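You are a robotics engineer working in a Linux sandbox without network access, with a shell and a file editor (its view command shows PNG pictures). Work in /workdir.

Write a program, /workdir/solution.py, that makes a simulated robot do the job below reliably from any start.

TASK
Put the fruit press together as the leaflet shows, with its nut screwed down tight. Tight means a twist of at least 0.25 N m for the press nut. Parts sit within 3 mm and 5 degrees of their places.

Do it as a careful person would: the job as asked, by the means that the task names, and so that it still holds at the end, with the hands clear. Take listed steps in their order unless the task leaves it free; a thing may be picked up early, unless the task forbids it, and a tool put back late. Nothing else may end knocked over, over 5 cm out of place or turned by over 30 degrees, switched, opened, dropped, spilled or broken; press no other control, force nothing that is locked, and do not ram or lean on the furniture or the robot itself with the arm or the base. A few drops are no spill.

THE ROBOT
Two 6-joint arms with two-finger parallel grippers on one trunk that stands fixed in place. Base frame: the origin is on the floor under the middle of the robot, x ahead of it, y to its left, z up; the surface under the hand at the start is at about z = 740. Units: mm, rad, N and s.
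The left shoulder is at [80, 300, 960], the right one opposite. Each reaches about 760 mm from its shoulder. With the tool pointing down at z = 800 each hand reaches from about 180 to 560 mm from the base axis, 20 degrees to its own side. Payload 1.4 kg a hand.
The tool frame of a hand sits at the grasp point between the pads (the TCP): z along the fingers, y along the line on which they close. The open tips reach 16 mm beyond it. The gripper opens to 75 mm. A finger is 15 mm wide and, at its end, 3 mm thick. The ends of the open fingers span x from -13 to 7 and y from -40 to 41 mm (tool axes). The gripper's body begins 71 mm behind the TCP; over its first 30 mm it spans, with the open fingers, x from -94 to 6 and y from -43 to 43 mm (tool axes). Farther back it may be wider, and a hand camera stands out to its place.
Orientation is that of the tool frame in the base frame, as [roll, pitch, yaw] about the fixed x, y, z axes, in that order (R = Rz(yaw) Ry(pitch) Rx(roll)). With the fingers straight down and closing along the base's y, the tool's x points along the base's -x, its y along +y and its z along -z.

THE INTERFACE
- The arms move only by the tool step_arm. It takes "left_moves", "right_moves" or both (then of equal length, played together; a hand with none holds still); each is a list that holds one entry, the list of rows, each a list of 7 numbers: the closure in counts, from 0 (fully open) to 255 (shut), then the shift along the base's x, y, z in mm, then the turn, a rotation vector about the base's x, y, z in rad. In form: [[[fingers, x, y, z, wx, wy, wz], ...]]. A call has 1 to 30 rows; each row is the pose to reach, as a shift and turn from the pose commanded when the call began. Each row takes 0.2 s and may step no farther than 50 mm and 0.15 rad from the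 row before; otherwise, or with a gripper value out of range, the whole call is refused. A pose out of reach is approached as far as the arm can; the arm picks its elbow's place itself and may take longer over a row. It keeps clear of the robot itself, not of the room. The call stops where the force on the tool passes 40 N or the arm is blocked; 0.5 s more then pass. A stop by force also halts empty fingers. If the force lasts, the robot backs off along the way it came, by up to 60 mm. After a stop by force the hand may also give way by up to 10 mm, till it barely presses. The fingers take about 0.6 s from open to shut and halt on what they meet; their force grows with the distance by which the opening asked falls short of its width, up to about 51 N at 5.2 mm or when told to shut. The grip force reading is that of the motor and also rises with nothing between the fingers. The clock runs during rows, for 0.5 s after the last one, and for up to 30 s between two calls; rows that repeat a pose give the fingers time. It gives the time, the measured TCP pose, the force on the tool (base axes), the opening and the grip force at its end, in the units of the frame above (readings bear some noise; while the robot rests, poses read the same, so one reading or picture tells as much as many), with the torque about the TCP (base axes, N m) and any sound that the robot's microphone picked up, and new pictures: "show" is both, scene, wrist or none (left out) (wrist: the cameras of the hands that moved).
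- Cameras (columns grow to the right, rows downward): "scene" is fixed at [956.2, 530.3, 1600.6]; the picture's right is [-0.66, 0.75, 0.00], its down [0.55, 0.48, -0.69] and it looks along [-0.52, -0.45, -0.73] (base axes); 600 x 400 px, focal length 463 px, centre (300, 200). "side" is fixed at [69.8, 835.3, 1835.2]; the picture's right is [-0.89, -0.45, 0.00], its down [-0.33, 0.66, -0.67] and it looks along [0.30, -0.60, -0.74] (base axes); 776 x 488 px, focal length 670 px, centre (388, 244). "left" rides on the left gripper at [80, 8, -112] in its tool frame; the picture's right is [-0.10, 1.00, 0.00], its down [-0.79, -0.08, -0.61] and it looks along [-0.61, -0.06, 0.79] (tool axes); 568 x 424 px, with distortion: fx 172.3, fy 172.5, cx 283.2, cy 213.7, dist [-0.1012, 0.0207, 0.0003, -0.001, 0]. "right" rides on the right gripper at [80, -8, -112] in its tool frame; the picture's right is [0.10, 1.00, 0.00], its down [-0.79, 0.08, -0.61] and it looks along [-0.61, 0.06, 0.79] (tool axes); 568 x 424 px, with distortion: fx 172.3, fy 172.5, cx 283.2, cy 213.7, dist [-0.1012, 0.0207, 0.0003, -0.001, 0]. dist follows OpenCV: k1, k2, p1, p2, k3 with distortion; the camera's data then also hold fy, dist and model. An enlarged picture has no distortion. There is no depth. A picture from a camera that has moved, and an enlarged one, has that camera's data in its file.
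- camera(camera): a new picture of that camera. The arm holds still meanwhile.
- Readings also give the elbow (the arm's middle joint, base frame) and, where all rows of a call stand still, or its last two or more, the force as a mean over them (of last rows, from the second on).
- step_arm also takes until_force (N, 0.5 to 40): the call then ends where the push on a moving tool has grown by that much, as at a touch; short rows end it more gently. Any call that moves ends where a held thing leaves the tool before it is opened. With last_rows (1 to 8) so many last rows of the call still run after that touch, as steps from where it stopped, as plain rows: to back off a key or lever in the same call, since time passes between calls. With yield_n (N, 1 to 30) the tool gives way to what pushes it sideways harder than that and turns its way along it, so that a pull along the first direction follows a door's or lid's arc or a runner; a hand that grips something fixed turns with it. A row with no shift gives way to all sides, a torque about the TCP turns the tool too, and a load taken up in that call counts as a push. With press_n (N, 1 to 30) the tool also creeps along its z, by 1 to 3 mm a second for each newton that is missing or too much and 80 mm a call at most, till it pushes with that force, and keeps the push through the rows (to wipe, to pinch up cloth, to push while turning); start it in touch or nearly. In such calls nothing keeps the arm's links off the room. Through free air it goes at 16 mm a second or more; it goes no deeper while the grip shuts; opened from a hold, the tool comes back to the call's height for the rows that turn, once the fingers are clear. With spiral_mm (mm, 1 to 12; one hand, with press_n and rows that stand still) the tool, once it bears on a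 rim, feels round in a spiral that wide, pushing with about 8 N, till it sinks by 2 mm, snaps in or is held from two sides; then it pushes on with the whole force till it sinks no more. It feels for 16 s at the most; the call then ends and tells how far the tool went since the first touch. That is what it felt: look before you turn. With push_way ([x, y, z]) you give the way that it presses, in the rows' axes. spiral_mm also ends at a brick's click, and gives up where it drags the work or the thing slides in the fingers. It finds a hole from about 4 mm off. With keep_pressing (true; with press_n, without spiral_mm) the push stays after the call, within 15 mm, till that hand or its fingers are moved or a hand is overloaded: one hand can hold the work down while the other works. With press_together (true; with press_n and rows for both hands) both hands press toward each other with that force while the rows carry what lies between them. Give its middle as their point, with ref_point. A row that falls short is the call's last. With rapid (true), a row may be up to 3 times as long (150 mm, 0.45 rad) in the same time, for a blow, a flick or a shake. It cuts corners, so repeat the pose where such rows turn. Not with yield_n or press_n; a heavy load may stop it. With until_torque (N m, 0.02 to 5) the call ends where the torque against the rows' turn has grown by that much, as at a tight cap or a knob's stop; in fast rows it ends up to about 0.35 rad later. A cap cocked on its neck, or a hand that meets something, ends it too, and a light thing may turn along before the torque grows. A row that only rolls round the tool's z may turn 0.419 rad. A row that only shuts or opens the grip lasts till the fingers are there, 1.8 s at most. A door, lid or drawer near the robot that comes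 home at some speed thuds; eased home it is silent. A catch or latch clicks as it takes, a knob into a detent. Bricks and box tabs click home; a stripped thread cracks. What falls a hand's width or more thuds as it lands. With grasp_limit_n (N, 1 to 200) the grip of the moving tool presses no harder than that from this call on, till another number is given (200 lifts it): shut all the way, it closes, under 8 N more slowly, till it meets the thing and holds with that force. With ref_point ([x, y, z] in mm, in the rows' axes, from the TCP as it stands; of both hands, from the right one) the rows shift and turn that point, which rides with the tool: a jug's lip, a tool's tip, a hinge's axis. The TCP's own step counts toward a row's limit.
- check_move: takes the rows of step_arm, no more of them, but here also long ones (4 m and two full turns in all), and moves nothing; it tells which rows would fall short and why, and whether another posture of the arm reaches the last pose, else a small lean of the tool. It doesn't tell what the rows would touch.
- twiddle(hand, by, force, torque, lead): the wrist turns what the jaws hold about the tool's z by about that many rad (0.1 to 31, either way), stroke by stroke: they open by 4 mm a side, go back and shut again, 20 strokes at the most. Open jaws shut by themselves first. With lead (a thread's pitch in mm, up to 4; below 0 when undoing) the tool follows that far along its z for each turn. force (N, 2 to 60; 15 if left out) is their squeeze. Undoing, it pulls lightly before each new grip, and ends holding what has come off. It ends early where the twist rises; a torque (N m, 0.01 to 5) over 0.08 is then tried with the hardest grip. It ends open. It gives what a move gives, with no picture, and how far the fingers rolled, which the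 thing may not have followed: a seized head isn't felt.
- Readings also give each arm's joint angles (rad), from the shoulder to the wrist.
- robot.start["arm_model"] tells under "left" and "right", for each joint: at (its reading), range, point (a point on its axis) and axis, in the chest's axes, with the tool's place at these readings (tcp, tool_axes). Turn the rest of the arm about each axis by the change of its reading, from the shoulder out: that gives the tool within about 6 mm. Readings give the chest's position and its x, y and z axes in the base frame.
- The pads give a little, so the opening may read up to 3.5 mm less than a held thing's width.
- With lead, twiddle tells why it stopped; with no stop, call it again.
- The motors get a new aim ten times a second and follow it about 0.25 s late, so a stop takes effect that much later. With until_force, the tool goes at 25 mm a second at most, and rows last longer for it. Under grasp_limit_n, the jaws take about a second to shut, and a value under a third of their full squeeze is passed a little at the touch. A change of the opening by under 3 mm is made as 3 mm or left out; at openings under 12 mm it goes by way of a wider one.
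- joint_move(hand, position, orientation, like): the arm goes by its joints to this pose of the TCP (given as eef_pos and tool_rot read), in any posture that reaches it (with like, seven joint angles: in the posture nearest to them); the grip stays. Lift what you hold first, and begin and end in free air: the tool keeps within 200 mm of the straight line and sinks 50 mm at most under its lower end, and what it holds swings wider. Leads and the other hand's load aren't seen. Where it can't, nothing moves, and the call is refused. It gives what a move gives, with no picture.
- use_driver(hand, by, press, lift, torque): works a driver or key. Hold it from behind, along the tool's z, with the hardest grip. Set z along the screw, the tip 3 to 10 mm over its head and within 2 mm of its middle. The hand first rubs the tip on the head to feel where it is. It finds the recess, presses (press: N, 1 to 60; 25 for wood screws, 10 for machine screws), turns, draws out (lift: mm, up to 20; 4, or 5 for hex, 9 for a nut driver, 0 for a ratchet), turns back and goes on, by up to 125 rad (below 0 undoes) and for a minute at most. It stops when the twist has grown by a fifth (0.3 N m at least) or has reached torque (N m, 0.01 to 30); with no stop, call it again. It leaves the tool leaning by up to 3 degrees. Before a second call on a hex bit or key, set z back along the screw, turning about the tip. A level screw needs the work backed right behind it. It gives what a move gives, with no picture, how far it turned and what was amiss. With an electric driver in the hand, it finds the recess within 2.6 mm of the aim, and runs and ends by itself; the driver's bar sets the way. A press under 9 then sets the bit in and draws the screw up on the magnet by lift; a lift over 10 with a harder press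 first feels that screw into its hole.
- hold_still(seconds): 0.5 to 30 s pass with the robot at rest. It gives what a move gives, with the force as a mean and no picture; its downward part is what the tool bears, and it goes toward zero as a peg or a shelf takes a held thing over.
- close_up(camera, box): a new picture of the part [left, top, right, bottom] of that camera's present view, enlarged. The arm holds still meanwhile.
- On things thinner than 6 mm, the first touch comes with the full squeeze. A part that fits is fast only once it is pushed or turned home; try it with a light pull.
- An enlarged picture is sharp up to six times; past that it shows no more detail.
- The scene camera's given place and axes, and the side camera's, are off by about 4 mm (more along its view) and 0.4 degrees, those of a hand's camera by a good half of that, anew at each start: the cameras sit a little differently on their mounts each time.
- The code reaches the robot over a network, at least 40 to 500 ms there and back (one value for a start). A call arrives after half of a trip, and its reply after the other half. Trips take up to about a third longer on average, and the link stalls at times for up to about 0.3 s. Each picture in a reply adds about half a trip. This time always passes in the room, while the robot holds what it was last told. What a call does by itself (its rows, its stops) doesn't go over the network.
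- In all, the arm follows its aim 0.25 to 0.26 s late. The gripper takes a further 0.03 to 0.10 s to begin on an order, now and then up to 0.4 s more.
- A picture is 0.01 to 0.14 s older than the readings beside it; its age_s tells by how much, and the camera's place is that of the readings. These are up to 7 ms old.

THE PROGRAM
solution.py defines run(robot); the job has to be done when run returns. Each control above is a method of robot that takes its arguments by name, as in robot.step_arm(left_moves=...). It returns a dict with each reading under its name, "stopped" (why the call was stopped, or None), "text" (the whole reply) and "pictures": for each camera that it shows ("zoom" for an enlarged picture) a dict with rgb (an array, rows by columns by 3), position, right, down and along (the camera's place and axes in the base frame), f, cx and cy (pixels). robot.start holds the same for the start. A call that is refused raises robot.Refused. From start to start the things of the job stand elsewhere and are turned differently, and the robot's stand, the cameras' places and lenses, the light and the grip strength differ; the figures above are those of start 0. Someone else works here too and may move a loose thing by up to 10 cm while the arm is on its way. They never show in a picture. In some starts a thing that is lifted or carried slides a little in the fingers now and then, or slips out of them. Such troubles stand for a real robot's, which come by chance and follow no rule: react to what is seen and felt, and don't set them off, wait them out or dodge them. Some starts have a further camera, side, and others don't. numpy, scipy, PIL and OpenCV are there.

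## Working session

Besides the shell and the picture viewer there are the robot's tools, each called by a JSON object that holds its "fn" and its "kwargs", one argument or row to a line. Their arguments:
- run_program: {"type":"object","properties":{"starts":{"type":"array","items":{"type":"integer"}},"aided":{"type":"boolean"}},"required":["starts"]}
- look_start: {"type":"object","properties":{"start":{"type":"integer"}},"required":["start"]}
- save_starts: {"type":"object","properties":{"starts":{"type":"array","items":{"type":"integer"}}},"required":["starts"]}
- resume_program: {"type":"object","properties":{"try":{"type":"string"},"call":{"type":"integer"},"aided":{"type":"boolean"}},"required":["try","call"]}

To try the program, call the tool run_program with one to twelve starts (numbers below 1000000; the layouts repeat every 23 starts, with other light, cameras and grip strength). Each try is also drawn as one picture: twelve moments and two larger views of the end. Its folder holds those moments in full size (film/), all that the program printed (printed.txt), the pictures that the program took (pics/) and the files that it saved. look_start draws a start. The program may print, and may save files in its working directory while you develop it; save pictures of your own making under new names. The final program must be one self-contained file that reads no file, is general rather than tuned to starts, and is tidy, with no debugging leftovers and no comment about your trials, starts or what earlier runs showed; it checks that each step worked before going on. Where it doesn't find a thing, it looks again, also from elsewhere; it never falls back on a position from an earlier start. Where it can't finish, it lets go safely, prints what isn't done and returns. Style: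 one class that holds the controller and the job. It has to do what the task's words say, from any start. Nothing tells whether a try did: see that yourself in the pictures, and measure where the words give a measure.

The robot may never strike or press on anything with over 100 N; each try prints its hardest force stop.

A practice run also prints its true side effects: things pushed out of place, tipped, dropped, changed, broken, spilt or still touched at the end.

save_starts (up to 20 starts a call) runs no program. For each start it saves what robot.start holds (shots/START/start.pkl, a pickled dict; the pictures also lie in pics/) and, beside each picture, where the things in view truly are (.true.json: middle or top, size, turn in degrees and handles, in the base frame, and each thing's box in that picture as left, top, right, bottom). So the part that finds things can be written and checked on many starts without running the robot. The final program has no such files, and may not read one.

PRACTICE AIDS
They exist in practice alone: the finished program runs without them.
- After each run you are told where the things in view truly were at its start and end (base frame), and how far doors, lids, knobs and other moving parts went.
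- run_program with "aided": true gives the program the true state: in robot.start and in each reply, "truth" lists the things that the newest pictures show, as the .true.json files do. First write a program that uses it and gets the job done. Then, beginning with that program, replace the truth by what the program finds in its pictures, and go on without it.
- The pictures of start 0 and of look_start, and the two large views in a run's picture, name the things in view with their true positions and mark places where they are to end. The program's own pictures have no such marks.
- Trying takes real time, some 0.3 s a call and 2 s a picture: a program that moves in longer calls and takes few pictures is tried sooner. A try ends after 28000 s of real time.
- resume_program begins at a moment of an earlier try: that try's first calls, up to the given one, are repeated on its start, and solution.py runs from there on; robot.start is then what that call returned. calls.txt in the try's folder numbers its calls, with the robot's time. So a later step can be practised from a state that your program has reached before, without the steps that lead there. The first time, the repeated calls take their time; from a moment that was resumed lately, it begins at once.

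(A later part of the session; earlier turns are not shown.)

View /workdir/runs/002_start0/leaf_side.png

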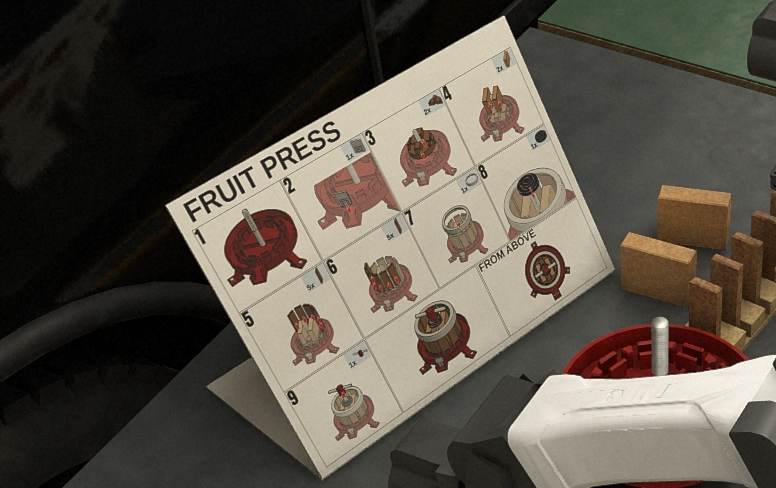

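View /workdir/runs/002_start0/leaf_side1.png

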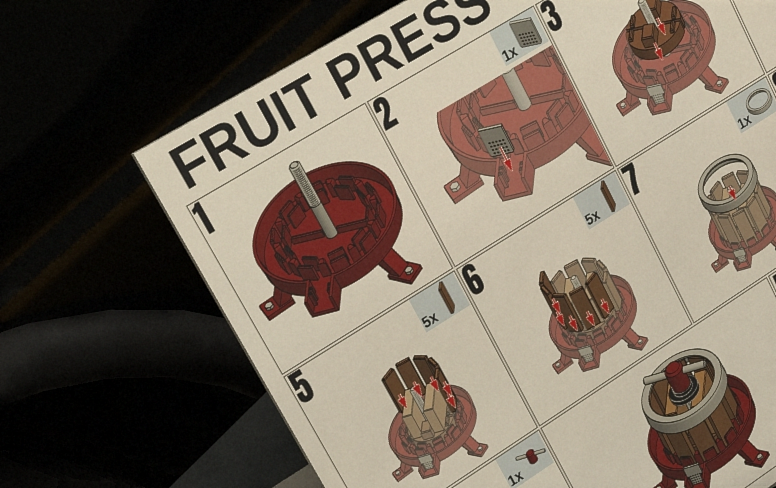

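View /workdir/runs/002_start0/leaf_side2.png

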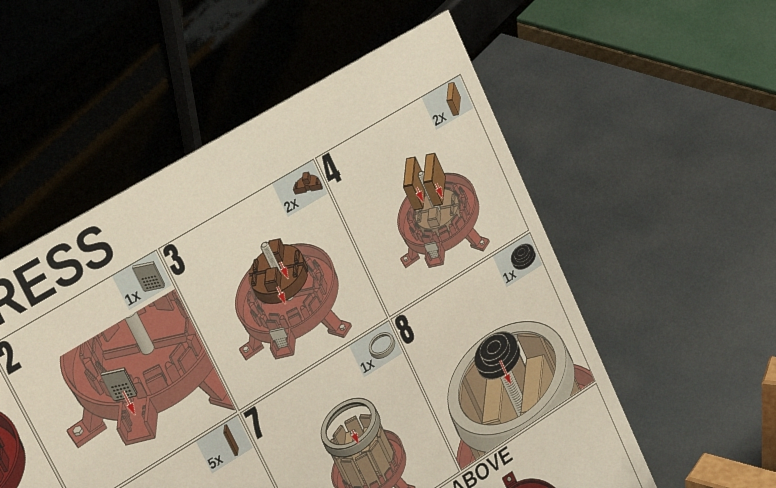

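View /workdir/runs/002_start0/leaf_side3.png

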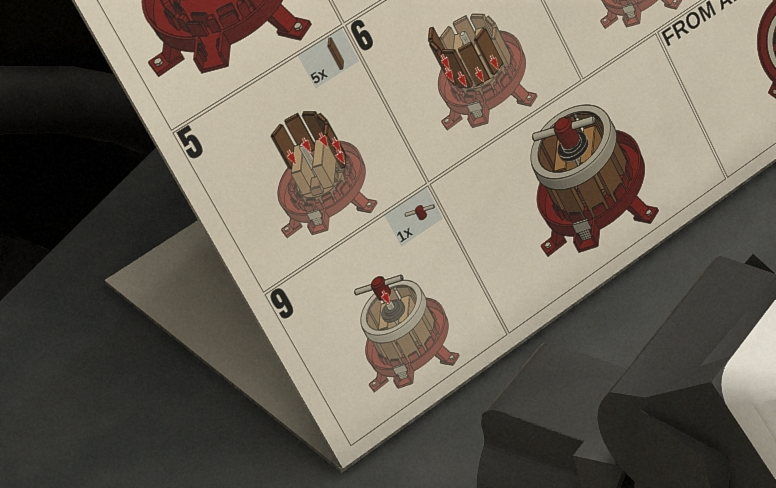

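View /workdir/runs/002_start0/leaf_side4.png

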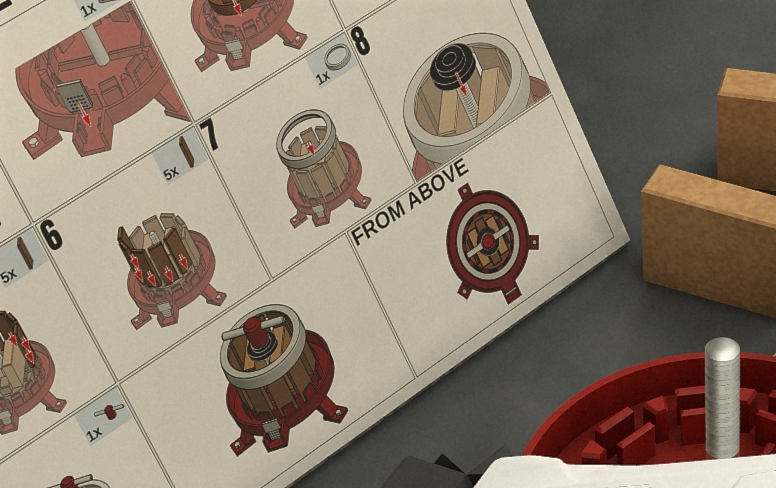

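View /workdir/runs/002_start0/base_scene.png

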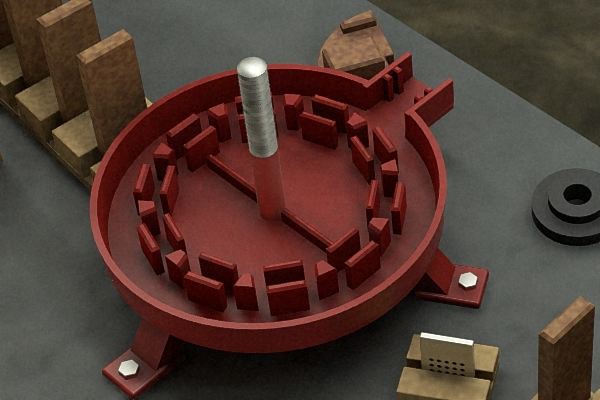

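View /workdir/runs/002_start0/parts_scene.png

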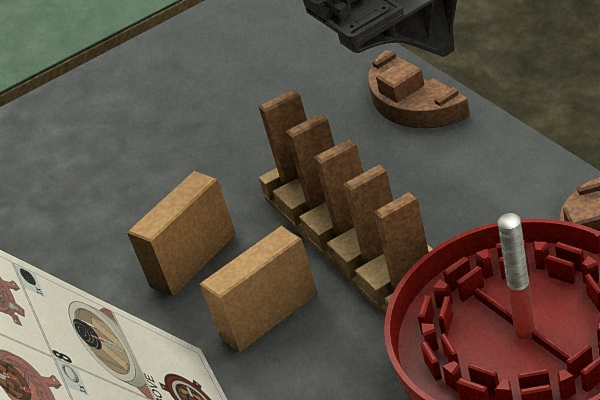

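View /workdir/runs/002_start0/rack_scene.png

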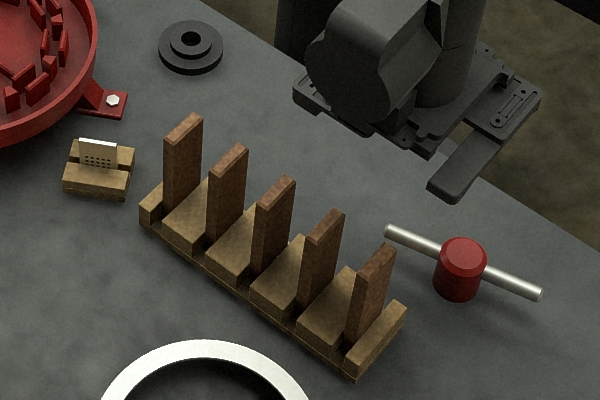

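View /workdir/runs/002_start0/film.png

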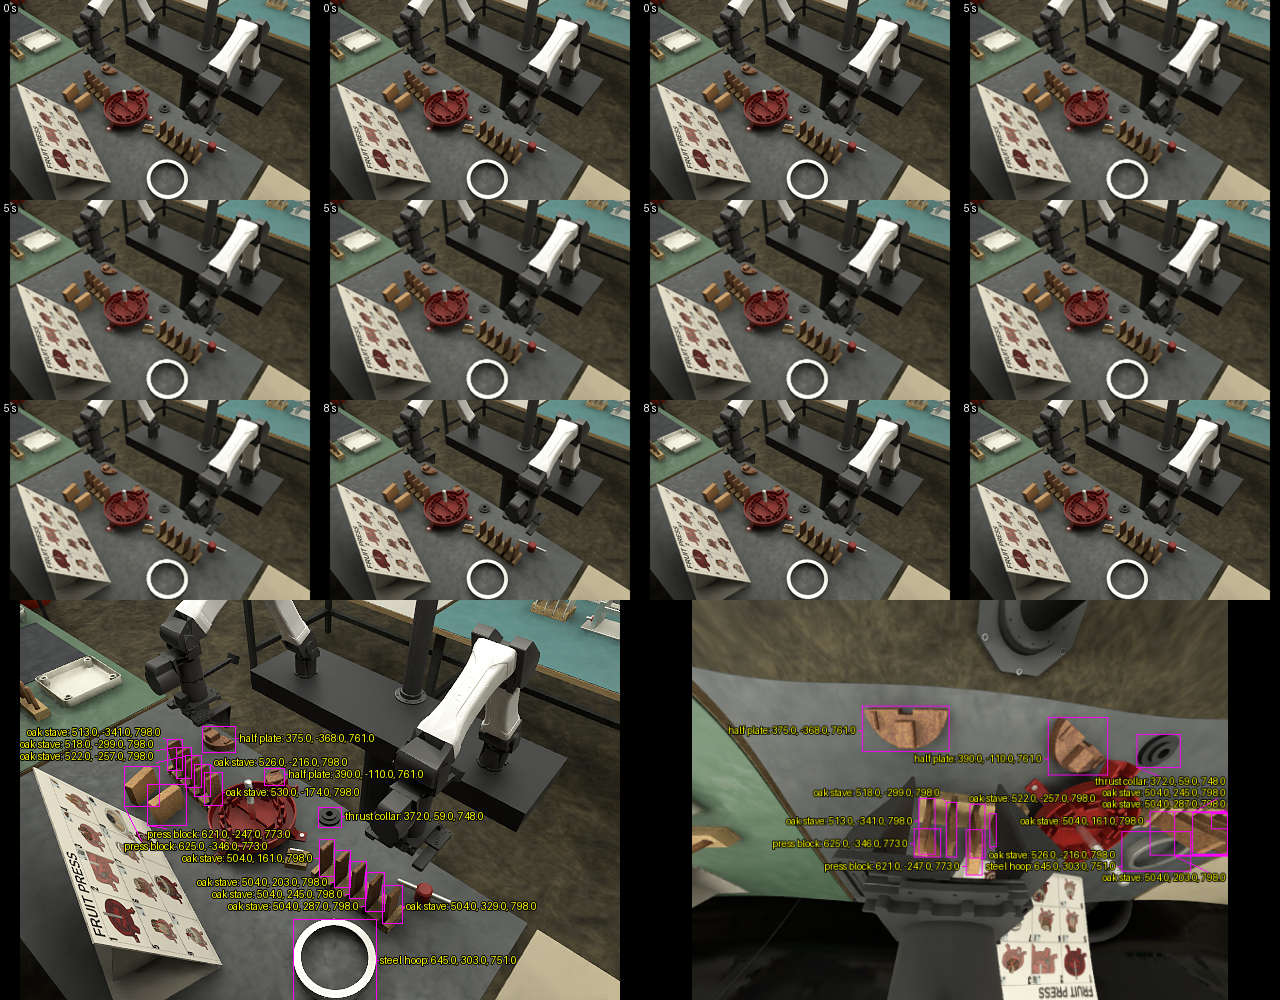

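```bash
cd /workdir; ls shots/1 shots/1/pics; python3 - <<'EOF'
import pickle, numpy as np
from PIL import Image, ImageDraw
ims=[]
for s in range(20):
    d=pickle.load(open(f'shots/{s}/start.pkl','rb'))
    p=d['pictures']
    print(s, {k:(v['rgb'].shape[:2], np.round(v['position']).tolist(), v['f']) for k,v in p.items() if k in('scene','side')}, d['left_eef_pos'], d['right_eef_pos'], d['chest position'], p['left']['f'], p['left']['rgb'].shape)
    im=Image.fromarray(p['scene']['rgb']).copy()
    ImageDraw.Draw(im).text((5,5),str(s),fill=(255,255,0))
    ims.append(im)
for k in range(0,20,6):
    W=Image.new('RGB',(1800,900))
    for i,im in enumerate(ims[k:k+6]):
        W.paste(im,((i%3)*600,(i//3)*450))
    W.save(f'pics/scenes_{k}.png')
EOF
```

```text
shots/1:
pics
start.pkl

shots/1/pics:
000_left.json
000_left.png
000_left.true.json
000_right.json
000_right.png
000_right.true.json
000_scene.json
000_scene.png
000_scene.true.json
000_side.json
000_side.png
000_side.true.json
0 {'scene': ((400, 600), [956.0, 530.0, 1601.0], 462.7), 'side': ((488, 776), [70.0, 835.0, 1835.0], 670.4)} [399.3, 303.2, 885.1] [398.1, -299.8, 884.4] [-0.2, -0.0, 960.0] 172.3 (424, 568, 3)
1 {'scene': ((400, 600), [322.0, -661.0, 1637.0], 434.7), 'side': ((488, 776), [1180.0, -232.0, 1603.0], 547.5)} [393.0, 299.2, 889.8] [397.6, -299.4, 884.3] [0.0, -0.0, 960.1] 172.3 (424, 568, 3)
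2 {'scene': ((400, 600), [213.0, -862.0, 1804.0], 549.5), 'side': ((488, 776), [948.0, 489.0, 1665.0], 547.4)} [397.6, 300.2, 884.7] [394.3, -300.6, 884.2] [-0.0, -0.0, 959.9] 172.3 (424, 568, 3)
3 {'scene': ((400, 600), [1140.0, 104.0, 1679.0], 454.8), 'side': ((488, 776), [30.0, -771.0, 1937.0], 662.9)} [397.4, 300.9, 885.3] [398.0, -300.2, 884.4] [-0.0, -0.0, 960.1] 172.3 (424, 568, 3)
4 {'scene': ((400, 600), [79.0, -750.0, 1946.0], 549.5), 'side': ((488, 776), [911.0, 589.0, 1542.0], 556.4)} [396.3, 301.6, 885.2] [398.3, -301.0, 884.3] [-0.1, -0.2, 960.0] 172.3 (424, 568, 3)
5 {'scene': ((400, 600), [350.0, -534.0, 1622.0], 549.5), 'side': ((488, 776), [337.0, -1123.0, 2085.0], 670.4)} [186.2, 623.7, 878.1] [397.6, -299.9, 884.1] [-0.1, 0.2, 960.1] 172.3 (424, 568, 3)
6 {'scene': ((400, 600), [175.0, -608.0, 1600.0], 435.5), 'side': ((488, 776), [978.0, 595.0, 1557.0], 546.8)} [397.7, 297.5, 885.9] [399.0, -299.4, 884.6] [0.1, 0.0, 960.0] 172.3 (424, 568, 3)
7 {'scene': ((400, 600), [236.0, 978.0, 1723.0], 549.5), 'side': ((488, 776), [858.0, 563.0, 1649.0], 535.9)} [398.2, 301.0, 885.9] [397.7, -302.7, 884.1] [0.0, -0.1, 960.0] 172.3 (424, 568, 3)
8 {'scene': ((400, 600), [235.0, -601.0, 1719.0], 411.2), 'side': ((488, 776), [432.0, 414.0, 1742.0], 523.8)} [398.9, 303.1, 885.2] [396.4, -303.0, 884.3] [-0.0, 0.2, 959.9] 172.3 (424, 568, 3)
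9 {'scene': ((400, 600), [933.0, -654.0, 1590.0], 483.6), 'side': ((488, 776), [-229.0, 1070.0, 2065.0], 670.4)} [392.2, 300.6, 890.5] [398.8, -301.1, 884.1] [0.1, -0.1, 959.9] 172.3 (424, 568, 3)
10 {'scene': ((400, 600), [209.0, -572.0, 1743.0], 477.9), 'side': ((488, 776), [1319.0, -179.0, 2019.0], 670.4)} [397.9, 299.1, 885.6] [328.4, -536.0, 887.0] [-0.1, 0.1, 960.0] 172.3 (424, 568, 3)
11 {'scene': ((400, 600), [349.0, -414.0, 1752.0], 549.5), 'side': ((488, 776), [336.0, -918.0, 2307.0], 670.4)} [189.6, 626.0, 883.1] [396.9, -300.1, 884.3] [-0.1, -0.2, 960.0] 172.3 (424, 568, 3)
12 {'scene': ((400, 600), [1102.0, 68.0, 1715.0], 472.2), 'side': ((488, 776), [180.0, -513.0, 1715.0], 495.2)} [398.5, 297.2, 885.8] [394.6, -300.1, 884.4] [-0.1, 0.0, 959.9] 172.3 (424, 568, 3)
13 {'scene': ((400, 600), [1025.0, 579.0, 1512.0], 437.0), 'side': ((488, 776), [-43.0, -730.0, 1855.0], 670.4)} [397.6, 297.1, 885.4] [396.8, -301.2, 884.6] [-0.0, 0.1, 960.1] 172.3 (424, 568, 3)
14 {'scene': ((400, 600), [1139.0, 496.0, 1563.0], 442.1), 'side': ((488, 776), [-131.0, -1055.0, 2033.0], 670.4)} [399.0, 302.9, 885.9] [398.2, -303.2, 884.7] [-0.1, 0.0, 960.2] 172.3 (424, 568, 3)
15 {'scene': ((400, 600), [226.0, -558.0, 1758.0], 363.7), 'side': ((488, 776), [1106.0, 60.0, 1758.0], 530.8)} [399.1, 296.7, 884.4] [331.7, -536.7, 888.8] [0.0, -0.0, 959.9] 172.3 (424, 568, 3)
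16 {'scene': ((400, 600), [1080.0, 132.0, 1753.0], 441.0), 'side': ((488, 776), [286.0, 1030.0, 1733.0], 670.4)} [399.2, 300.3, 884.3] [397.9, -302.1, 883.5] [-0.1, -0.1, 959.9] 172.3 (424, 568, 3)
17 {'scene': ((400, 600), [154.0, -558.0, 1754.0], 490.4), 'side': ((488, 776), [1349.0, 72.0, 1522.0], 670.4)} [397.3, 298.7, 885.1] [326.4, -538.0, 886.8] [-0.1, 0.2, 960.0] 172.3 (424, 568, 3)
18 {'scene': ((400, 600), [1124.0, -119.0, 1697.0], 493.7), 'side': ((488, 776), [259.0, -209.0, 1867.0], 558.9)} [394.4, 299.7, 887.0] [399.0, -299.3, 884.7] [-0.0, -0.1, 960.0] 172.3 (424, 568, 3)
19 {'scene': ((400, 600), [872.0, 757.0, 1464.0], 441.4), 'side': ((488, 776), [88.0, -472.0, 1765.0], 518.9)} [393.8, 297.6, 892.6] [331.6, -531.9, 887.2] [-0.1, -0.0, 960.0] 172.3 (424, 568, 3)
```

View /workdir/pics/scenes_0.png

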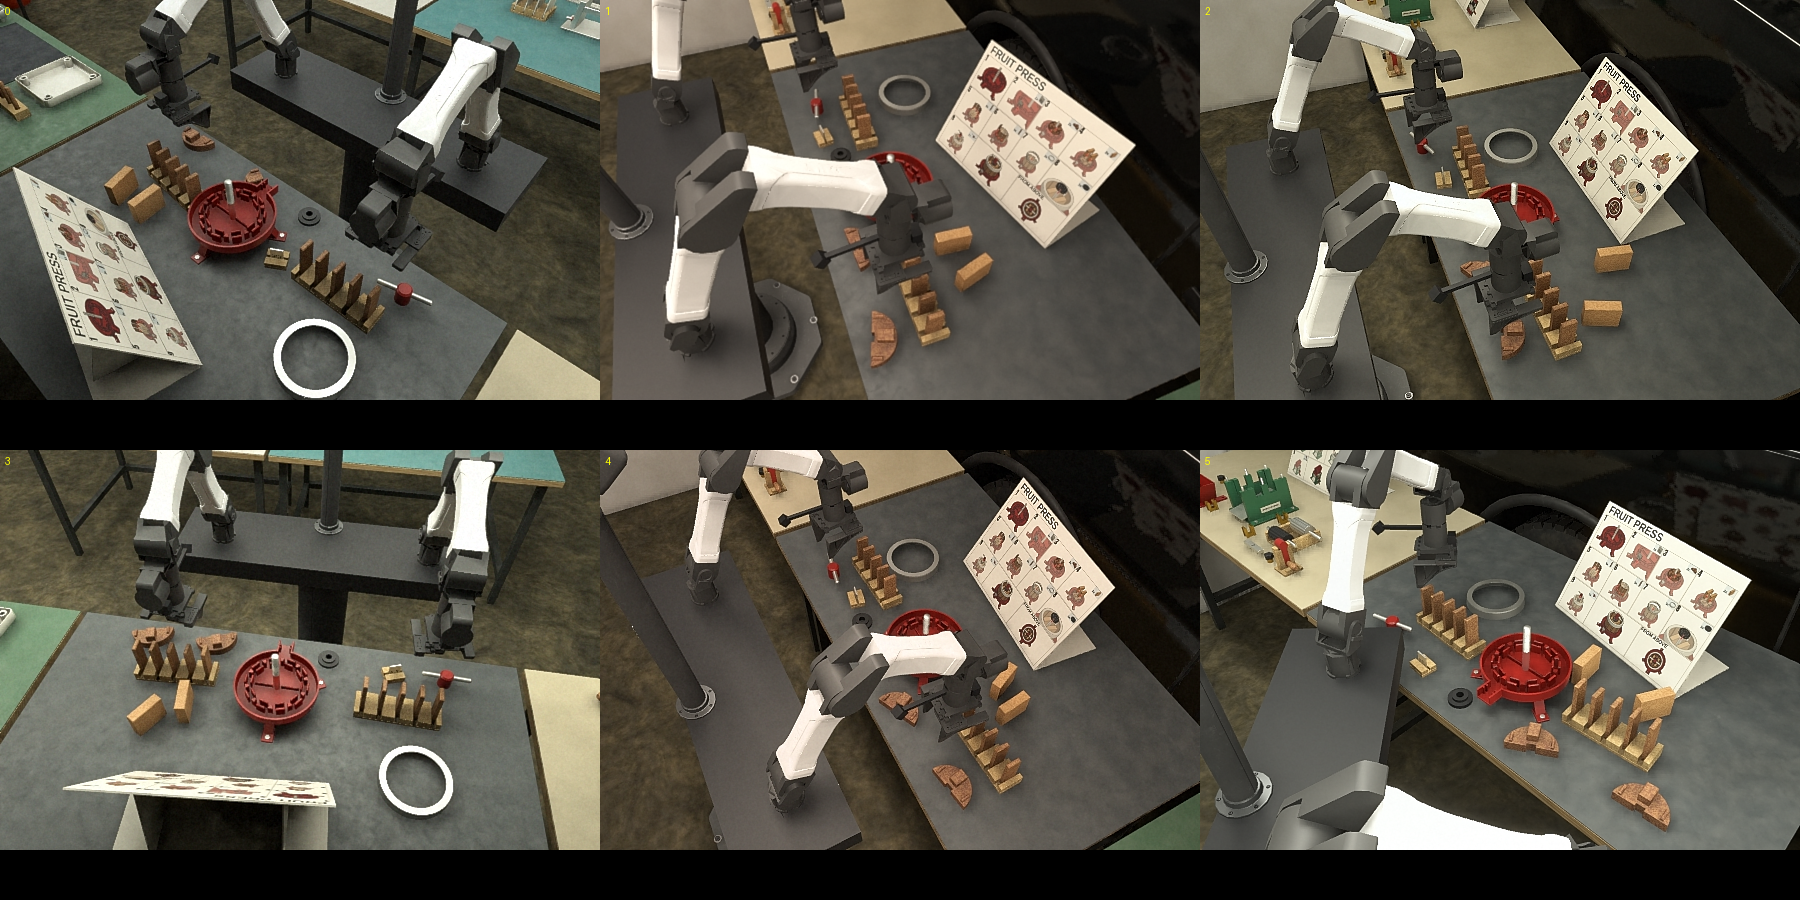

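View /workdir/pics/scenes_6.png

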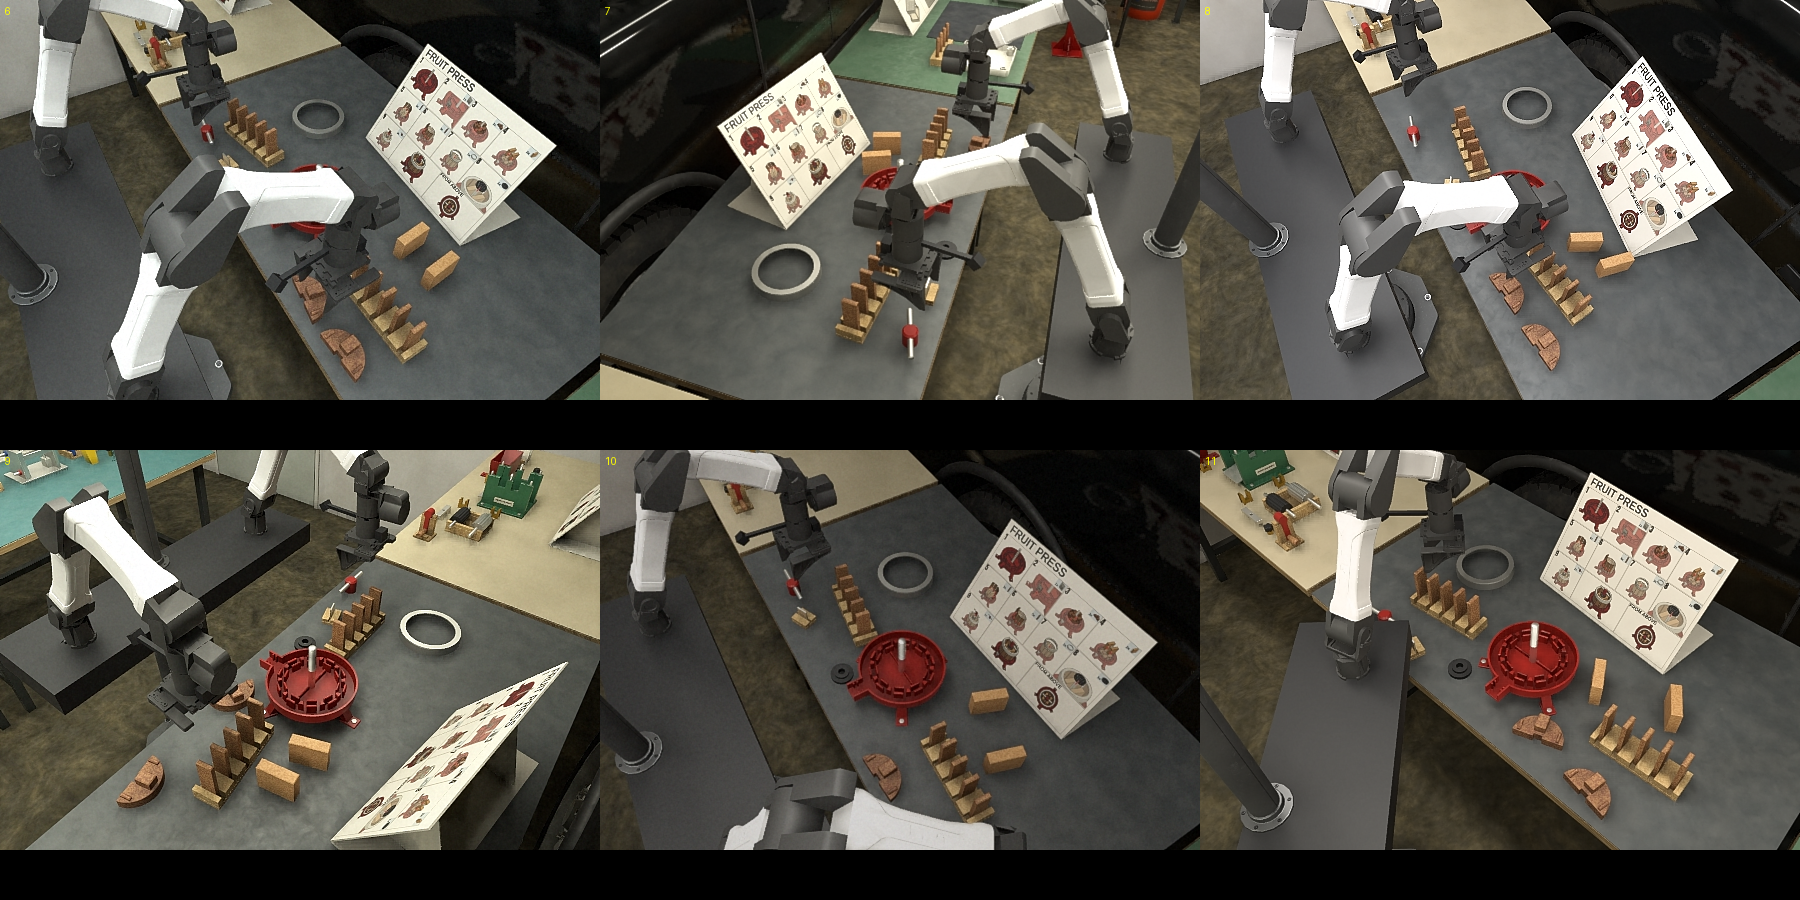

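View /workdir/pics/scenes_12.png

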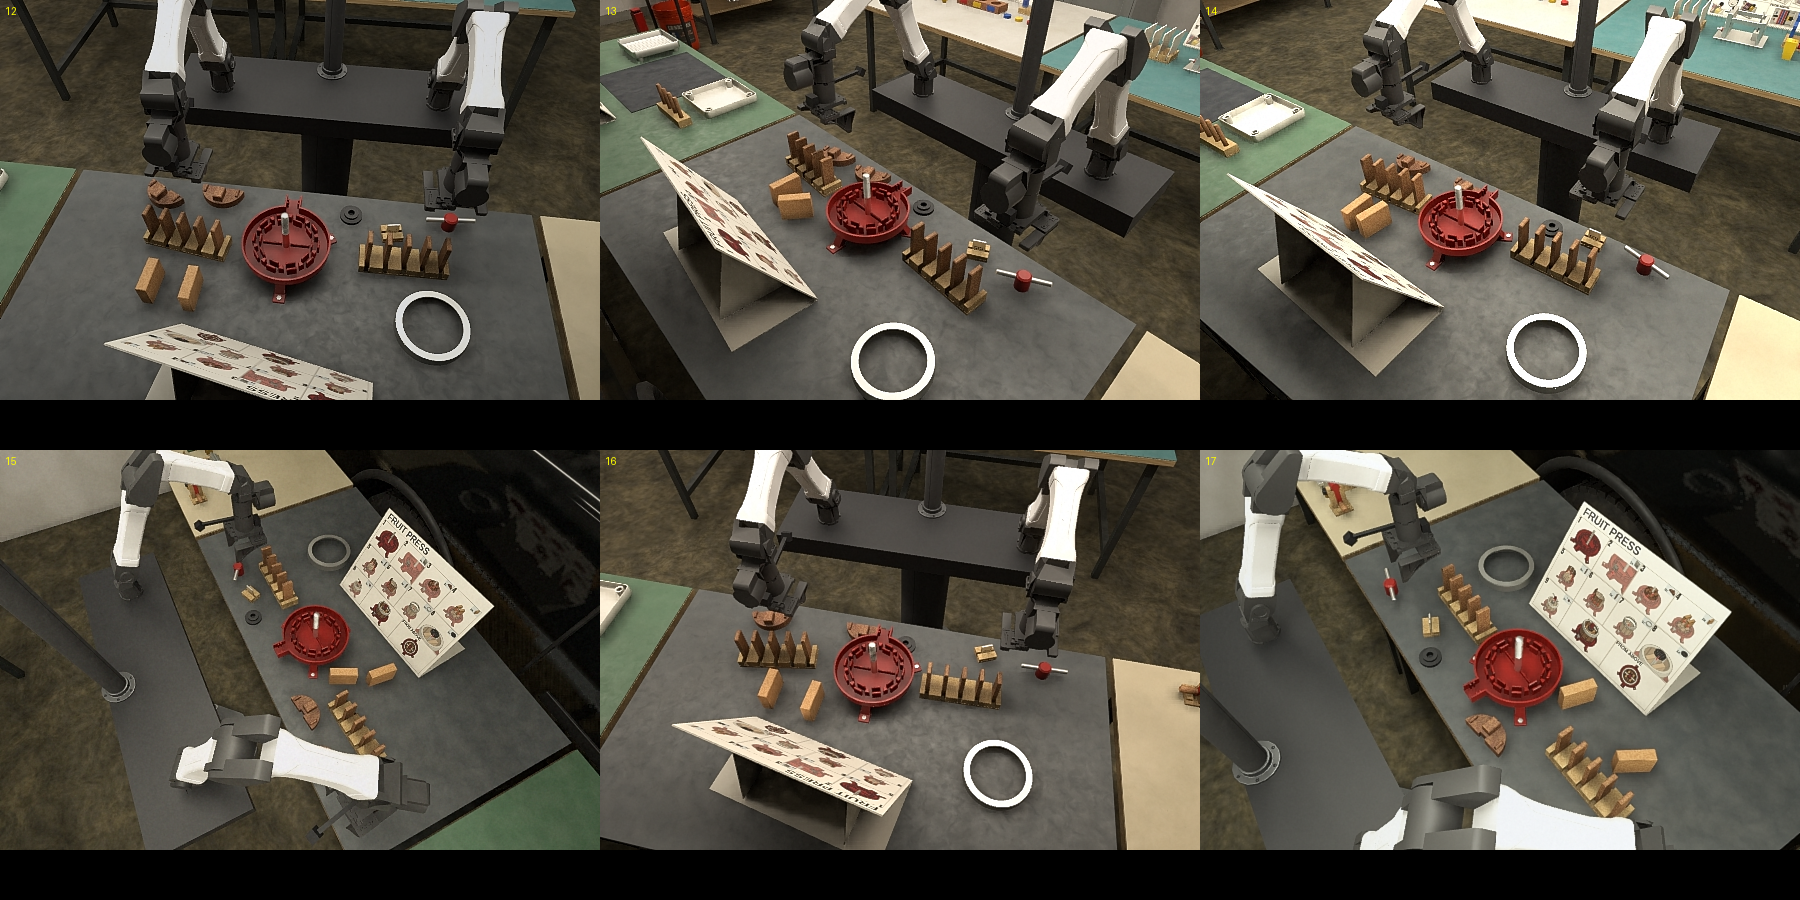

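```bash
cd /workdir; python3 - <<'EOF'
import json, glob
for s in range(20):
    T={}
    for f in glob.glob(f'shots/{s}/pics/*.true.json'):
        for t in json.load(open(f))['things']:
            T[(t['name'],tuple(t['centre']))]=t
    print('---',s)
    st=sorted([t for t in T.values() if t['name']=='oak stave'],key=lambda t:t['centre'][1])
    print('  staves',len(st),[(t['centre'][:2],t['yaw']) for t in (st[0],st[4],st[-5],st[-1])], st[0]['size'], st[0]['foot_top_z'])
    for t in sorted(T.values(),key=lambda t:t['name']):
        if t['name']!='oak stave': print('  ',t['name'],t['centre'],t['size'],t['yaw'], {k:v for k,v in t.items() if k not in('name','centre','size','yaw','box','tilt','foot_top_z')})
EOF
```

```text
--- 0
  staves 10 [([513.0, -341.0], -96.0), ([530.0, -174.0], -96.0), ([504.0, 161.0], -90.0), ([504.0, 329.0], -90.0)] [10.0, 33.0, 100.0] [748.0, 848.0]
   half plate [390.0, -110.0, 761.0] [112.0, 53.0, 42.0] -117.0 {}
   half plate [375.0, -368.0, 761.0] [112.0, 53.0, 42.0] -88.0 {}
   press block [621.0, -247.0, 773.0] [24.0, 80.0, 66.0] -86.0 {}
   press block [625.0, -346.0, 773.0] [24.0, 80.0, 66.0] -74.0 {}
   steel hoop [645.0, 303.0, 751.0] [159.0, 159.0, 23.0] -83.0 {}
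   thrust collar [372.0, 59.0, 748.0] [56.0, 53.0, 16.0] -102.0 {}
--- 1
  staves 10 [([485.0, -406.0], -91.0), ([487.0, -238.0], -91.0), ([516.0, 152.0], -92.0), ([521.0, 320.0], -92.0)] [10.0, 33.0, 100.0] [748.0, 848.0]
   half plate [409.0, -163.0, 761.0] [112.0, 53.0, 42.0] -87.0 {}
   half plate [387.0, -385.0, 761.0] [112.0, 53.0, 42.0] -110.0 {}
   press block [603.0, -233.0, 773.0] [24.0, 80.0, 66.0] -96.0 {}
   press block [614.0, -321.0, 773.0] [24.0, 80.0, 66.0] -75.0 {}
   steel hoop [684.0, 297.0, 751.0] [159.0, 159.0, 23.0] -81.0 {}
   thrust collar [436.0, 129.0, 748.0] [56.0, 53.0, 16.0] -105.0 {}
--- 2
  staves 10 [([551.0, -355.0], -89.0), ([548.0, -187.0], -89.0), ([529.0, 149.0], -93.0), ([538.0, 317.0], -93.0)] [10.0, 33.0, 100.0] [748.0, 848.0]
   half plate [451.0, -121.0, 761.0] [112.0, 53.0, 42.0] -63.0 {}
   half plate [458.0, -288.0, 761.0] [112.0, 53.0, 42.0] -108.0 {}
   press block [749.0, -194.0, 773.0] [24.0, 80.0, 66.0] -101.0 {}
   press block [652.0, -320.0, 773.0] [24.0, 80.0, 66.0] -112.0 {}
   steel hoop [675.0, 291.0, 751.0] [159.0, 159.0, 23.0] -92.0 {}
   thrust collar [457.0, 53.0, 748.0] [56.0, 53.0, 16.0] -85.0 {}
--- 3
  staves 10 [([496.0, -399.0], -86.0), ([486.0, -232.0], -86.0), ([514.0, 158.0], -91.0), ([518.0, 325.0], -91.0)] [10.0, 33.0, 100.0] [748.0, 848.0]
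   half plate [387.0, -240.0, 761.0] [112.0, 53.0, 42.0] -68.0 {}
   half plate [394.0, -419.0, 761.0] [112.0, 53.0, 42.0] -72.0 {}
   press block [590.0, -260.0, 773.0] [24.0, 80.0, 66.0] -80.0 {}
   press block [640.0, -332.0, 773.0] [24.0, 80.0, 66.0] -119.0 {}
   steel hoop [687.0, 285.0, 751.0] [159.0, 159.0, 23.0] -85.0 {}
   thrust collar [380.0, 60.0, 748.0] [56.0, 53.0, 16.0] -74.0 {}
--- 4
  staves 10 [([516.0, -447.0], -88.0), ([509.0, -279.0], -88.0), ([520.0, 150.0], -88.0), ([515.0, 318.0], -88.0)] [10.0, 33.0, 100.0] [748.0, 848.0]
   half plate [395.0, -168.0, 761.0] [112.0, 53.0, 42.0] -65.0 {}
   half plate [412.0, -400.0, 761.0] [112.0, 53.0, 42.0] -80.0 {}
   press block [644.0, -232.0, 773.0] [24.0, 80.0, 66.0] -65.0 {}
   press block [622.0, -306.0, 773.0] [24.0, 80.0, 66.0] -82.0 {}
   steel hoop [650.0, 260.0, 751.0] [159.0, 159.0, 23.0] -90.0 {}
   thrust collar [418.0, 121.0, 748.0] [56.0, 53.0, 16.0] -100.0 {}
--- 5
  staves 10 [([666.0, 144.0], -42.0), ([541.0, 256.0], -42.0), ([317.0, 478.0], -49.0), ([206.0, 604.0], -49.0)] [10.0, 33.0, 100.0] [748.0, 848.0]
   half plate [444.0, 190.0, 761.0] [112.0, 53.0, 42.0] -15.0 {}
   half plate [639.0, 39.0, 761.0] [112.0, 53.0, 42.0] -41.0 {}
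   press block [580.0, 386.0, 773.0] [24.0, 80.0, 66.0] -41.0 {}
   press block [703.0, 260.0, 773.0] [24.0, 80.0, 66.0] -74.0 {}
   steel hoop [379.0, 684.0, 751.0] [159.0, 159.0, 23.0] -74.0 {}
   thrust collar [292.0, 318.0, 748.0] [56.0, 53.0, 16.0] -73.0 {}
--- 6
  staves 10 [([537.0, -442.0], -88.0), ([532.0, -274.0], -88.0), ([560.0, 168.0], -80.0), ([530.0, 333.0], -80.0)] [10.0, 33.0, 100.0] [748.0, 848.0]
   half plate [433.0, -249.0, 761.0] [112.0, 53.0, 42.0] -98.0 {}
   half plate [428.0, -384.0, 761.0] [112.0, 53.0, 42.0] -86.0 {}
   press block [694.0, -257.0, 773.0] [24.0, 80.0, 66.0] -84.0 {}
   press block [696.0, -350.0, 773.0] [24.0, 80.0, 66.0] -85.0 {}
   steel hoop [759.0, 242.0, 751.0] [159.0, 159.0, 23.0] -102.0 {}
   thrust collar [443.0, 75.0, 748.0] [56.0, 53.0, 16.0] -101.0 {}
--- 7
  staves 10 [([551.0, -398.0], -89.0), ([547.0, -230.0], -89.0), ([535.0, 180.0], -94.0), ([547.0, 347.0], -94.0)] [10.0, 33.0, 100.0] [748.0, 848.0]
   half plate [435.0, -227.0, 761.0] [112.0, 53.0, 42.0] -108.0 {}
   half plate [432.0, -374.0, 761.0] [112.0, 53.0, 42.0] -93.0 {}
   press block [683.0, -183.0, 773.0] [24.0, 80.0, 66.0] -66.0 {}
   press block [685.0, -280.0, 773.0] [24.0, 80.0, 66.0] -72.0 {}
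   steel hoop [751.0, 243.0, 751.0] [159.0, 159.0, 23.0] -87.0 {}
   thrust collar [420.0, 58.0, 748.0] [56.0, 53.0, 16.0] -80.0 {}
--- 8
  staves 10 [([527.0, -456.0], -83.0), ([505.0, -290.0], -83.0), ([495.0, 10.0], -99.0), ([520.0, 177.0], -99.0)] [10.0, 33.0, 100.0] [748.0, 848.0]
   half plate [411.0, -334.0, 761.0] [112.0, 53.0, 42.0] -84.0 {}
   half plate [421.0, -480.0, 761.0] [112.0, 53.0, 42.0] -83.0 {}
   press block [632.0, -319.0, 773.0] [24.0, 80.0, 66.0] -117.0 {}
   press block [663.0, -404.0, 773.0] [24.0, 80.0, 66.0] -101.0 {}
   steel hoop [741.0, 164.0, 751.0] [159.0, 159.0, 23.0] -110.0 {}
   thrust collar [379.0, -97.0, 748.0] [56.0, 53.0, 16.0] -98.0 {}
--- 9
  staves 10 [([511.0, -364.0], -81.0), ([486.0, -198.0], -81.0), ([486.0, 109.0], -90.0), ([487.0, 277.0], -90.0)] [10.0, 33.0, 100.0] [748.0, 848.0]
   half plate [387.0, -159.0, 761.0] [112.0, 53.0, 42.0] -112.0 {}
   half plate [399.0, -426.0, 761.0] [112.0, 53.0, 42.0] -77.0 {}
   press block [616.0, -188.0, 773.0] [24.0, 80.0, 66.0] -70.0 {}
   press block [605.0, -275.0, 773.0] [24.0, 80.0, 66.0] -80.0 {}
   steel hoop [637.0, 316.0, 751.0] [159.0, 159.0, 23.0] -67.0 {}
   thrust collar [401.0, 87.0, 748.0] [56.0, 53.0, 16.0] -67.0 {}
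--- 10
  staves 10 [([490.0, -407.0], -93.0), ([498.0, -239.0], -93.0), ([499.0, 103.0], -98.0), ([522.0, 270.0], -98.0)] [10.0, 33.0, 100.0] [748.0, 848.0]
   half plate [372.0, -242.0, 761.0] [112.0, 53.0, 42.0] -86.0 {}
   half plate [400.0, -408.0, 761.0] [112.0, 53.0, 42.0] -70.0 {}
   press block [653.0, -217.0, 773.0] [24.0, 80.0, 66.0] -111.0 {}
   press block [599.0, -349.0, 773.0] [24.0, 80.0, 66.0] -107.0 {}
   steel hoop [699.0, 240.0, 751.0] [159.0, 159.0, 23.0] -82.0 {}
   thrust collar [400.0, 35.0, 748.0] [56.0, 53.0, 16.0] -87.0 {}
--- 11
  staves 10 [([702.0, 74.0], -42.0), ([578.0, 187.0], -42.0), ([305.0, 505.0], -39.0), ([174.0, 610.0], -39.0)] [10.0, 33.0, 100.0] [748.0, 848.0]
   half plate [447.0, 206.0, 761.0] [112.0, 53.0, 42.0] -25.0 {}
   half plate [536.0, 68.0, 761.0] [112.0, 53.0, 42.0] -55.0 {}
   press block [579.0, 311.0, 773.0] [24.0, 80.0, 66.0] -15.0 {}
   press block [730.0, 236.0, 773.0] [24.0, 80.0, 66.0] -12.0 {}
   steel hoop [335.0, 726.0, 751.0] [159.0, 159.0, 23.0] -13.0 {}
   thrust collar [271.0, 380.0, 748.0] [56.0, 53.0, 16.0] -61.0 {}
--- 12
  staves 10 [([505.0, -375.0], -98.0), ([527.0, -209.0], -98.0), ([512.0, 139.0], -89.0), ([509.0, 307.0], -89.0)] [10.0, 33.0, 100.0] [748.0, 848.0]
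   half plate [377.0, -245.0, 761.0] [112.0, 53.0, 42.0] -95.0 {}
   half plate [394.0, -399.0, 761.0] [112.0, 53.0, 42.0] -118.0 {}
   press block [651.0, -243.0, 773.0] [24.0, 80.0, 66.0] -91.0 {}
   press block [644.0, -338.0, 773.0] [24.0, 80.0, 66.0] -93.0 {}
   steel hoop [660.0, 284.0, 751.0] [159.0, 159.0, 23.0] -100.0 {}
   thrust collar [384.0, 94.0, 748.0] [56.0, 53.0, 16.0] -81.0 {}
--- 13
  staves 10 [([493.0, -403.0], -93.0), ([502.0, -236.0], -93.0), ([512.0, 110.0], -93.0), ([522.0, 278.0], -93.0)] [10.0, 33.0, 100.0] [748.0, 848.0]
   half plate [395.0, -190.0, 761.0] [112.0, 53.0, 42.0] -69.0 {}
   half plate [403.0, -336.0, 761.0] [112.0, 53.0, 42.0] -74.0 {}
   press block [627.0, -209.0, 773.0] [24.0, 80.0, 66.0] -127.0 {}
   press block [607.0, -283.0, 773.0] [24.0, 80.0, 66.0] -91.0 {}
   steel hoop [738.0, 265.0, 751.0] [159.0, 159.0, 23.0] -64.0 {}
   thrust collar [373.0, 1.0, 748.0] [56.0, 53.0, 16.0] -83.0 {}
--- 14
  staves 10 [([561.0, -323.0], -85.0), ([548.0, -156.0], -85.0), ([533.0, 156.0], -89.0), ([530.0, 324.0], -89.0)] [10.0, 33.0, 100.0] [748.0, 848.0]
   half plate [443.0, -80.0, 761.0] [112.0, 53.0, 42.0] -94.0 {}
   half plate [443.0, -290.0, 761.0] [112.0, 53.0, 42.0] -84.0 {}
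   press block [671.0, -199.0, 773.0] [24.0, 80.0, 66.0] -101.0 {}
   press block [674.0, -251.0, 773.0] [24.0, 80.0, 66.0] -91.0 {}
   steel hoop [731.0, 331.0, 751.0] [159.0, 159.0, 23.0] -82.0 {}
   thrust collar [427.0, 177.0, 748.0] [56.0, 53.0, 16.0] -84.0 {}
--- 15
  staves 10 [([496.0, -442.0], -86.0), ([486.0, -274.0], -86.0), ([510.0, 131.0], -90.0), ([510.0, 299.0], -90.0)] [10.0, 33.0, 100.0] [748.0, 848.0]
   half plate [401.0, -245.0, 761.0] [112.0, 53.0, 42.0] -83.0 {}
   half plate [384.0, -407.0, 761.0] [112.0, 53.0, 42.0] -95.0 {}
   press block [534.0, -204.0, 773.0] [24.0, 80.0, 66.0] -116.0 {}
   press block [637.0, -249.0, 773.0] [24.0, 80.0, 66.0] -96.0 {}
   steel hoop [739.0, 265.0, 751.0] [159.0, 159.0, 23.0] -100.0 {}
   thrust collar [379.0, 125.0, 748.0] [56.0, 53.0, 16.0] -73.0 {}
--- 16
  staves 10 [([524.0, -402.0], -80.0), ([494.0, -237.0], -80.0), ([520.0, 90.0], -88.0), ([512.0, 258.0], -88.0)] [10.0, 33.0, 100.0] [748.0, 848.0]
   half plate [391.0, -111.0, 761.0] [112.0, 53.0, 42.0] -89.0 {}
   half plate [400.0, -384.0, 761.0] [112.0, 53.0, 42.0] -79.0 {}
   press block [629.0, -181.0, 773.0] [24.0, 80.0, 66.0] -93.0 {}
   press block [618.0, -295.0, 773.0] [24.0, 80.0, 66.0] -90.0 {}
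   steel hoop [711.0, 284.0, 751.0] [159.0, 159.0, 23.0] -65.0 {}
   thrust collar [398.0, 7.0, 748.0] [56.0, 53.0, 16.0] -85.0 {}
--- 17
  staves 10 [([510.0, -426.0], -85.0), ([496.0, -259.0], -85.0), ([518.0, 102.0], -89.0), ([516.0, 270.0], -89.0)] [10.0, 33.0, 100.0] [748.0, 848.0]
   half plate [391.0, -137.0, 761.0] [112.0, 53.0, 42.0] -80.0 {}
   half plate [368.0, -366.0, 761.0] [112.0, 53.0, 42.0] -91.0 {}
   press block [601.0, -174.0, 773.0] [24.0, 80.0, 66.0] -104.0 {}
   press block [602.0, -365.0, 773.0] [24.0, 80.0, 66.0] -120.0 {}
   steel hoop [691.0, 266.0, 751.0] [159.0, 159.0, 23.0] -72.0 {}
   thrust collar [371.0, 115.0, 748.0] [56.0, 53.0, 16.0] -79.0 {}
--- 18
  staves 10 [([505.0, -334.0], -98.0), ([529.0, -168.0], -98.0), ([507.0, 134.0], -94.0), ([518.0, 302.0], -94.0)] [10.0, 33.0, 100.0] [748.0, 848.0]
   half plate [408.0, -252.0, 761.0] [112.0, 53.0, 42.0] -109.0 {}
   half plate [411.0, -430.0, 761.0] [112.0, 53.0, 42.0] -99.0 {}
   press block [619.0, -146.0, 773.0] [24.0, 80.0, 66.0] -93.0 {}
   press block [648.0, -239.0, 773.0] [24.0, 80.0, 66.0] -77.0 {}
   steel hoop [681.0, 290.0, 751.0] [159.0, 159.0, 23.0] -67.0 {}
   thrust collar [398.0, 47.0, 748.0] [56.0, 53.0, 16.0] -95.0 {}
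--- 19
  staves 10 [([500.0, -418.0], -95.0), ([513.0, -250.0], -95.0), ([524.0, 158.0], -90.0), ([524.0, 326.0], -90.0)] [10.0, 33.0, 100.0] [748.0, 848.0]
   half plate [412.0, -253.0, 761.0] [112.0, 53.0, 42.0] -75.0 {}
   half plate [415.0, -435.0, 761.0] [112.0, 53.0, 42.0] -91.0 {}
   press block [604.0, -265.0, 773.0] [24.0, 80.0, 66.0] -94.0 {}
   press block [625.0, -340.0, 773.0] [24.0, 80.0, 66.0] -108.0 {}
   steel hoop [713.0, 275.0, 751.0] [159.0, 159.0, 23.0] -84.0 {}
   thrust collar [382.0, 26.0, 748.0] [56.0, 53.0, 16.0] -100.0 {}
```

```bash
mkdir -p /workdir/dev; cd /workdir
cat > solution.py <<'EOF'
import numpy as np, pickle, cv2, time
from PIL import Image
def run(robot):
    t0=time.time()
    s = robot.start
    def proj(p, X):
        d=np.array(X)-p['position']; z=d@p['along']
        return np.array([p['cx']+p['f']*(d@p['right'])/z, p['cy']+p['f']*(d@p['down'])/z]), z
    # arms out of the way
    rowsL=[[0,-15*i,30*i,10*i,0,0,0.06*i] for i in range(1,11)]
    rowsR=[[0,-15*i,-30*i,10*i,0,0,-0.06*i] for i in range(1,11)]
    if s['left_eef_pos'][1]>500: rowsL=[[0,-15*i,0,10*i,0,0,0.06*i] for i in range(1,11)]
    if s['right_eef_pos'][1]<-500: rowsR=[[0,-10*i,-5*i,10*i,0,0,-0.03*i] for i in range(1,11)]
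    r=robot.step_arm(left_moves=[rowsL], right_moves=[rowsR], show='both')
    print(r['text']); print(time.time()-t0)
    out={'truth':s['truth'],'pics':{}}
    for cam in ('scene','side'):
        p=r['pictures'].get(cam) or robot.camera(camera=cam)['pictures'][cam]
        out['pics'][cam]=p
        im=p['rgb'].astype(float)
        H,W=im.shape[:2]
        red=((im[...,0]>2.2*im[...,1])&(im[...,0]>50)).astype(np.uint8)
        v,u=np.mgrid[:H,:W]
        d=p['along']+((u-p['cx'])/p['f'])[...,None]*p['right']+((v-p['cy'])/p['f'])[...,None]*p['down']
        X=p['position']+d*((780-p['position'][2])/d[...,2])[...,None]
        red&=(np.hypot(X[...,0],X[...,1])<720)
        n,lab,st,ce=cv2.connectedComponentsWithStats(red)
        k=1+np.argmax(st[1:,4])
        B=X[lab==k].mean(0); print(cam,'base',B)
        def cu(X,size,name):
            c,z=proj(p,X); h=max(size*p['f']/z/2,H/12); w=h*W/H
            c[0]=np.clip(c[0],w,W-w); c[1]=np.clip(c[1],h,H-h)
            q=robot.close_up(camera=cam,box=[float(c[0]-w),float(c[1]-h),float(c[0]+w),float(c[1]+h)])['pictures']['zoom']
            out['pics'][cam+'_'+name]=q
            Image.fromarray(q['rgb']).save(cam+'_'+name+'.png')
        cu(B+[0,0,10],260,'base')
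        cu(B+[-60,0,10],100,'baseA')
        cu(B+[50,0,10],100,'baseB')
        T=s['truth']
        for nm in ('steel hoop','half plate','thrust collar','press block'):
            t=[t for t in T if t['name']==nm]
            if t: cu(t[0]['centre'],100 if nm!='steel hoop' else 180,nm.split()[1])
        t=[t for t in T if t['name']=='oak stave']
        cu(np.array(t[2]['centre'])-[60,0,30],260,'rack')
    pickle.dump(out,open('out.pkl','wb'))
    print(time.time()-t0)
EOF
```

```text
(no output)
```

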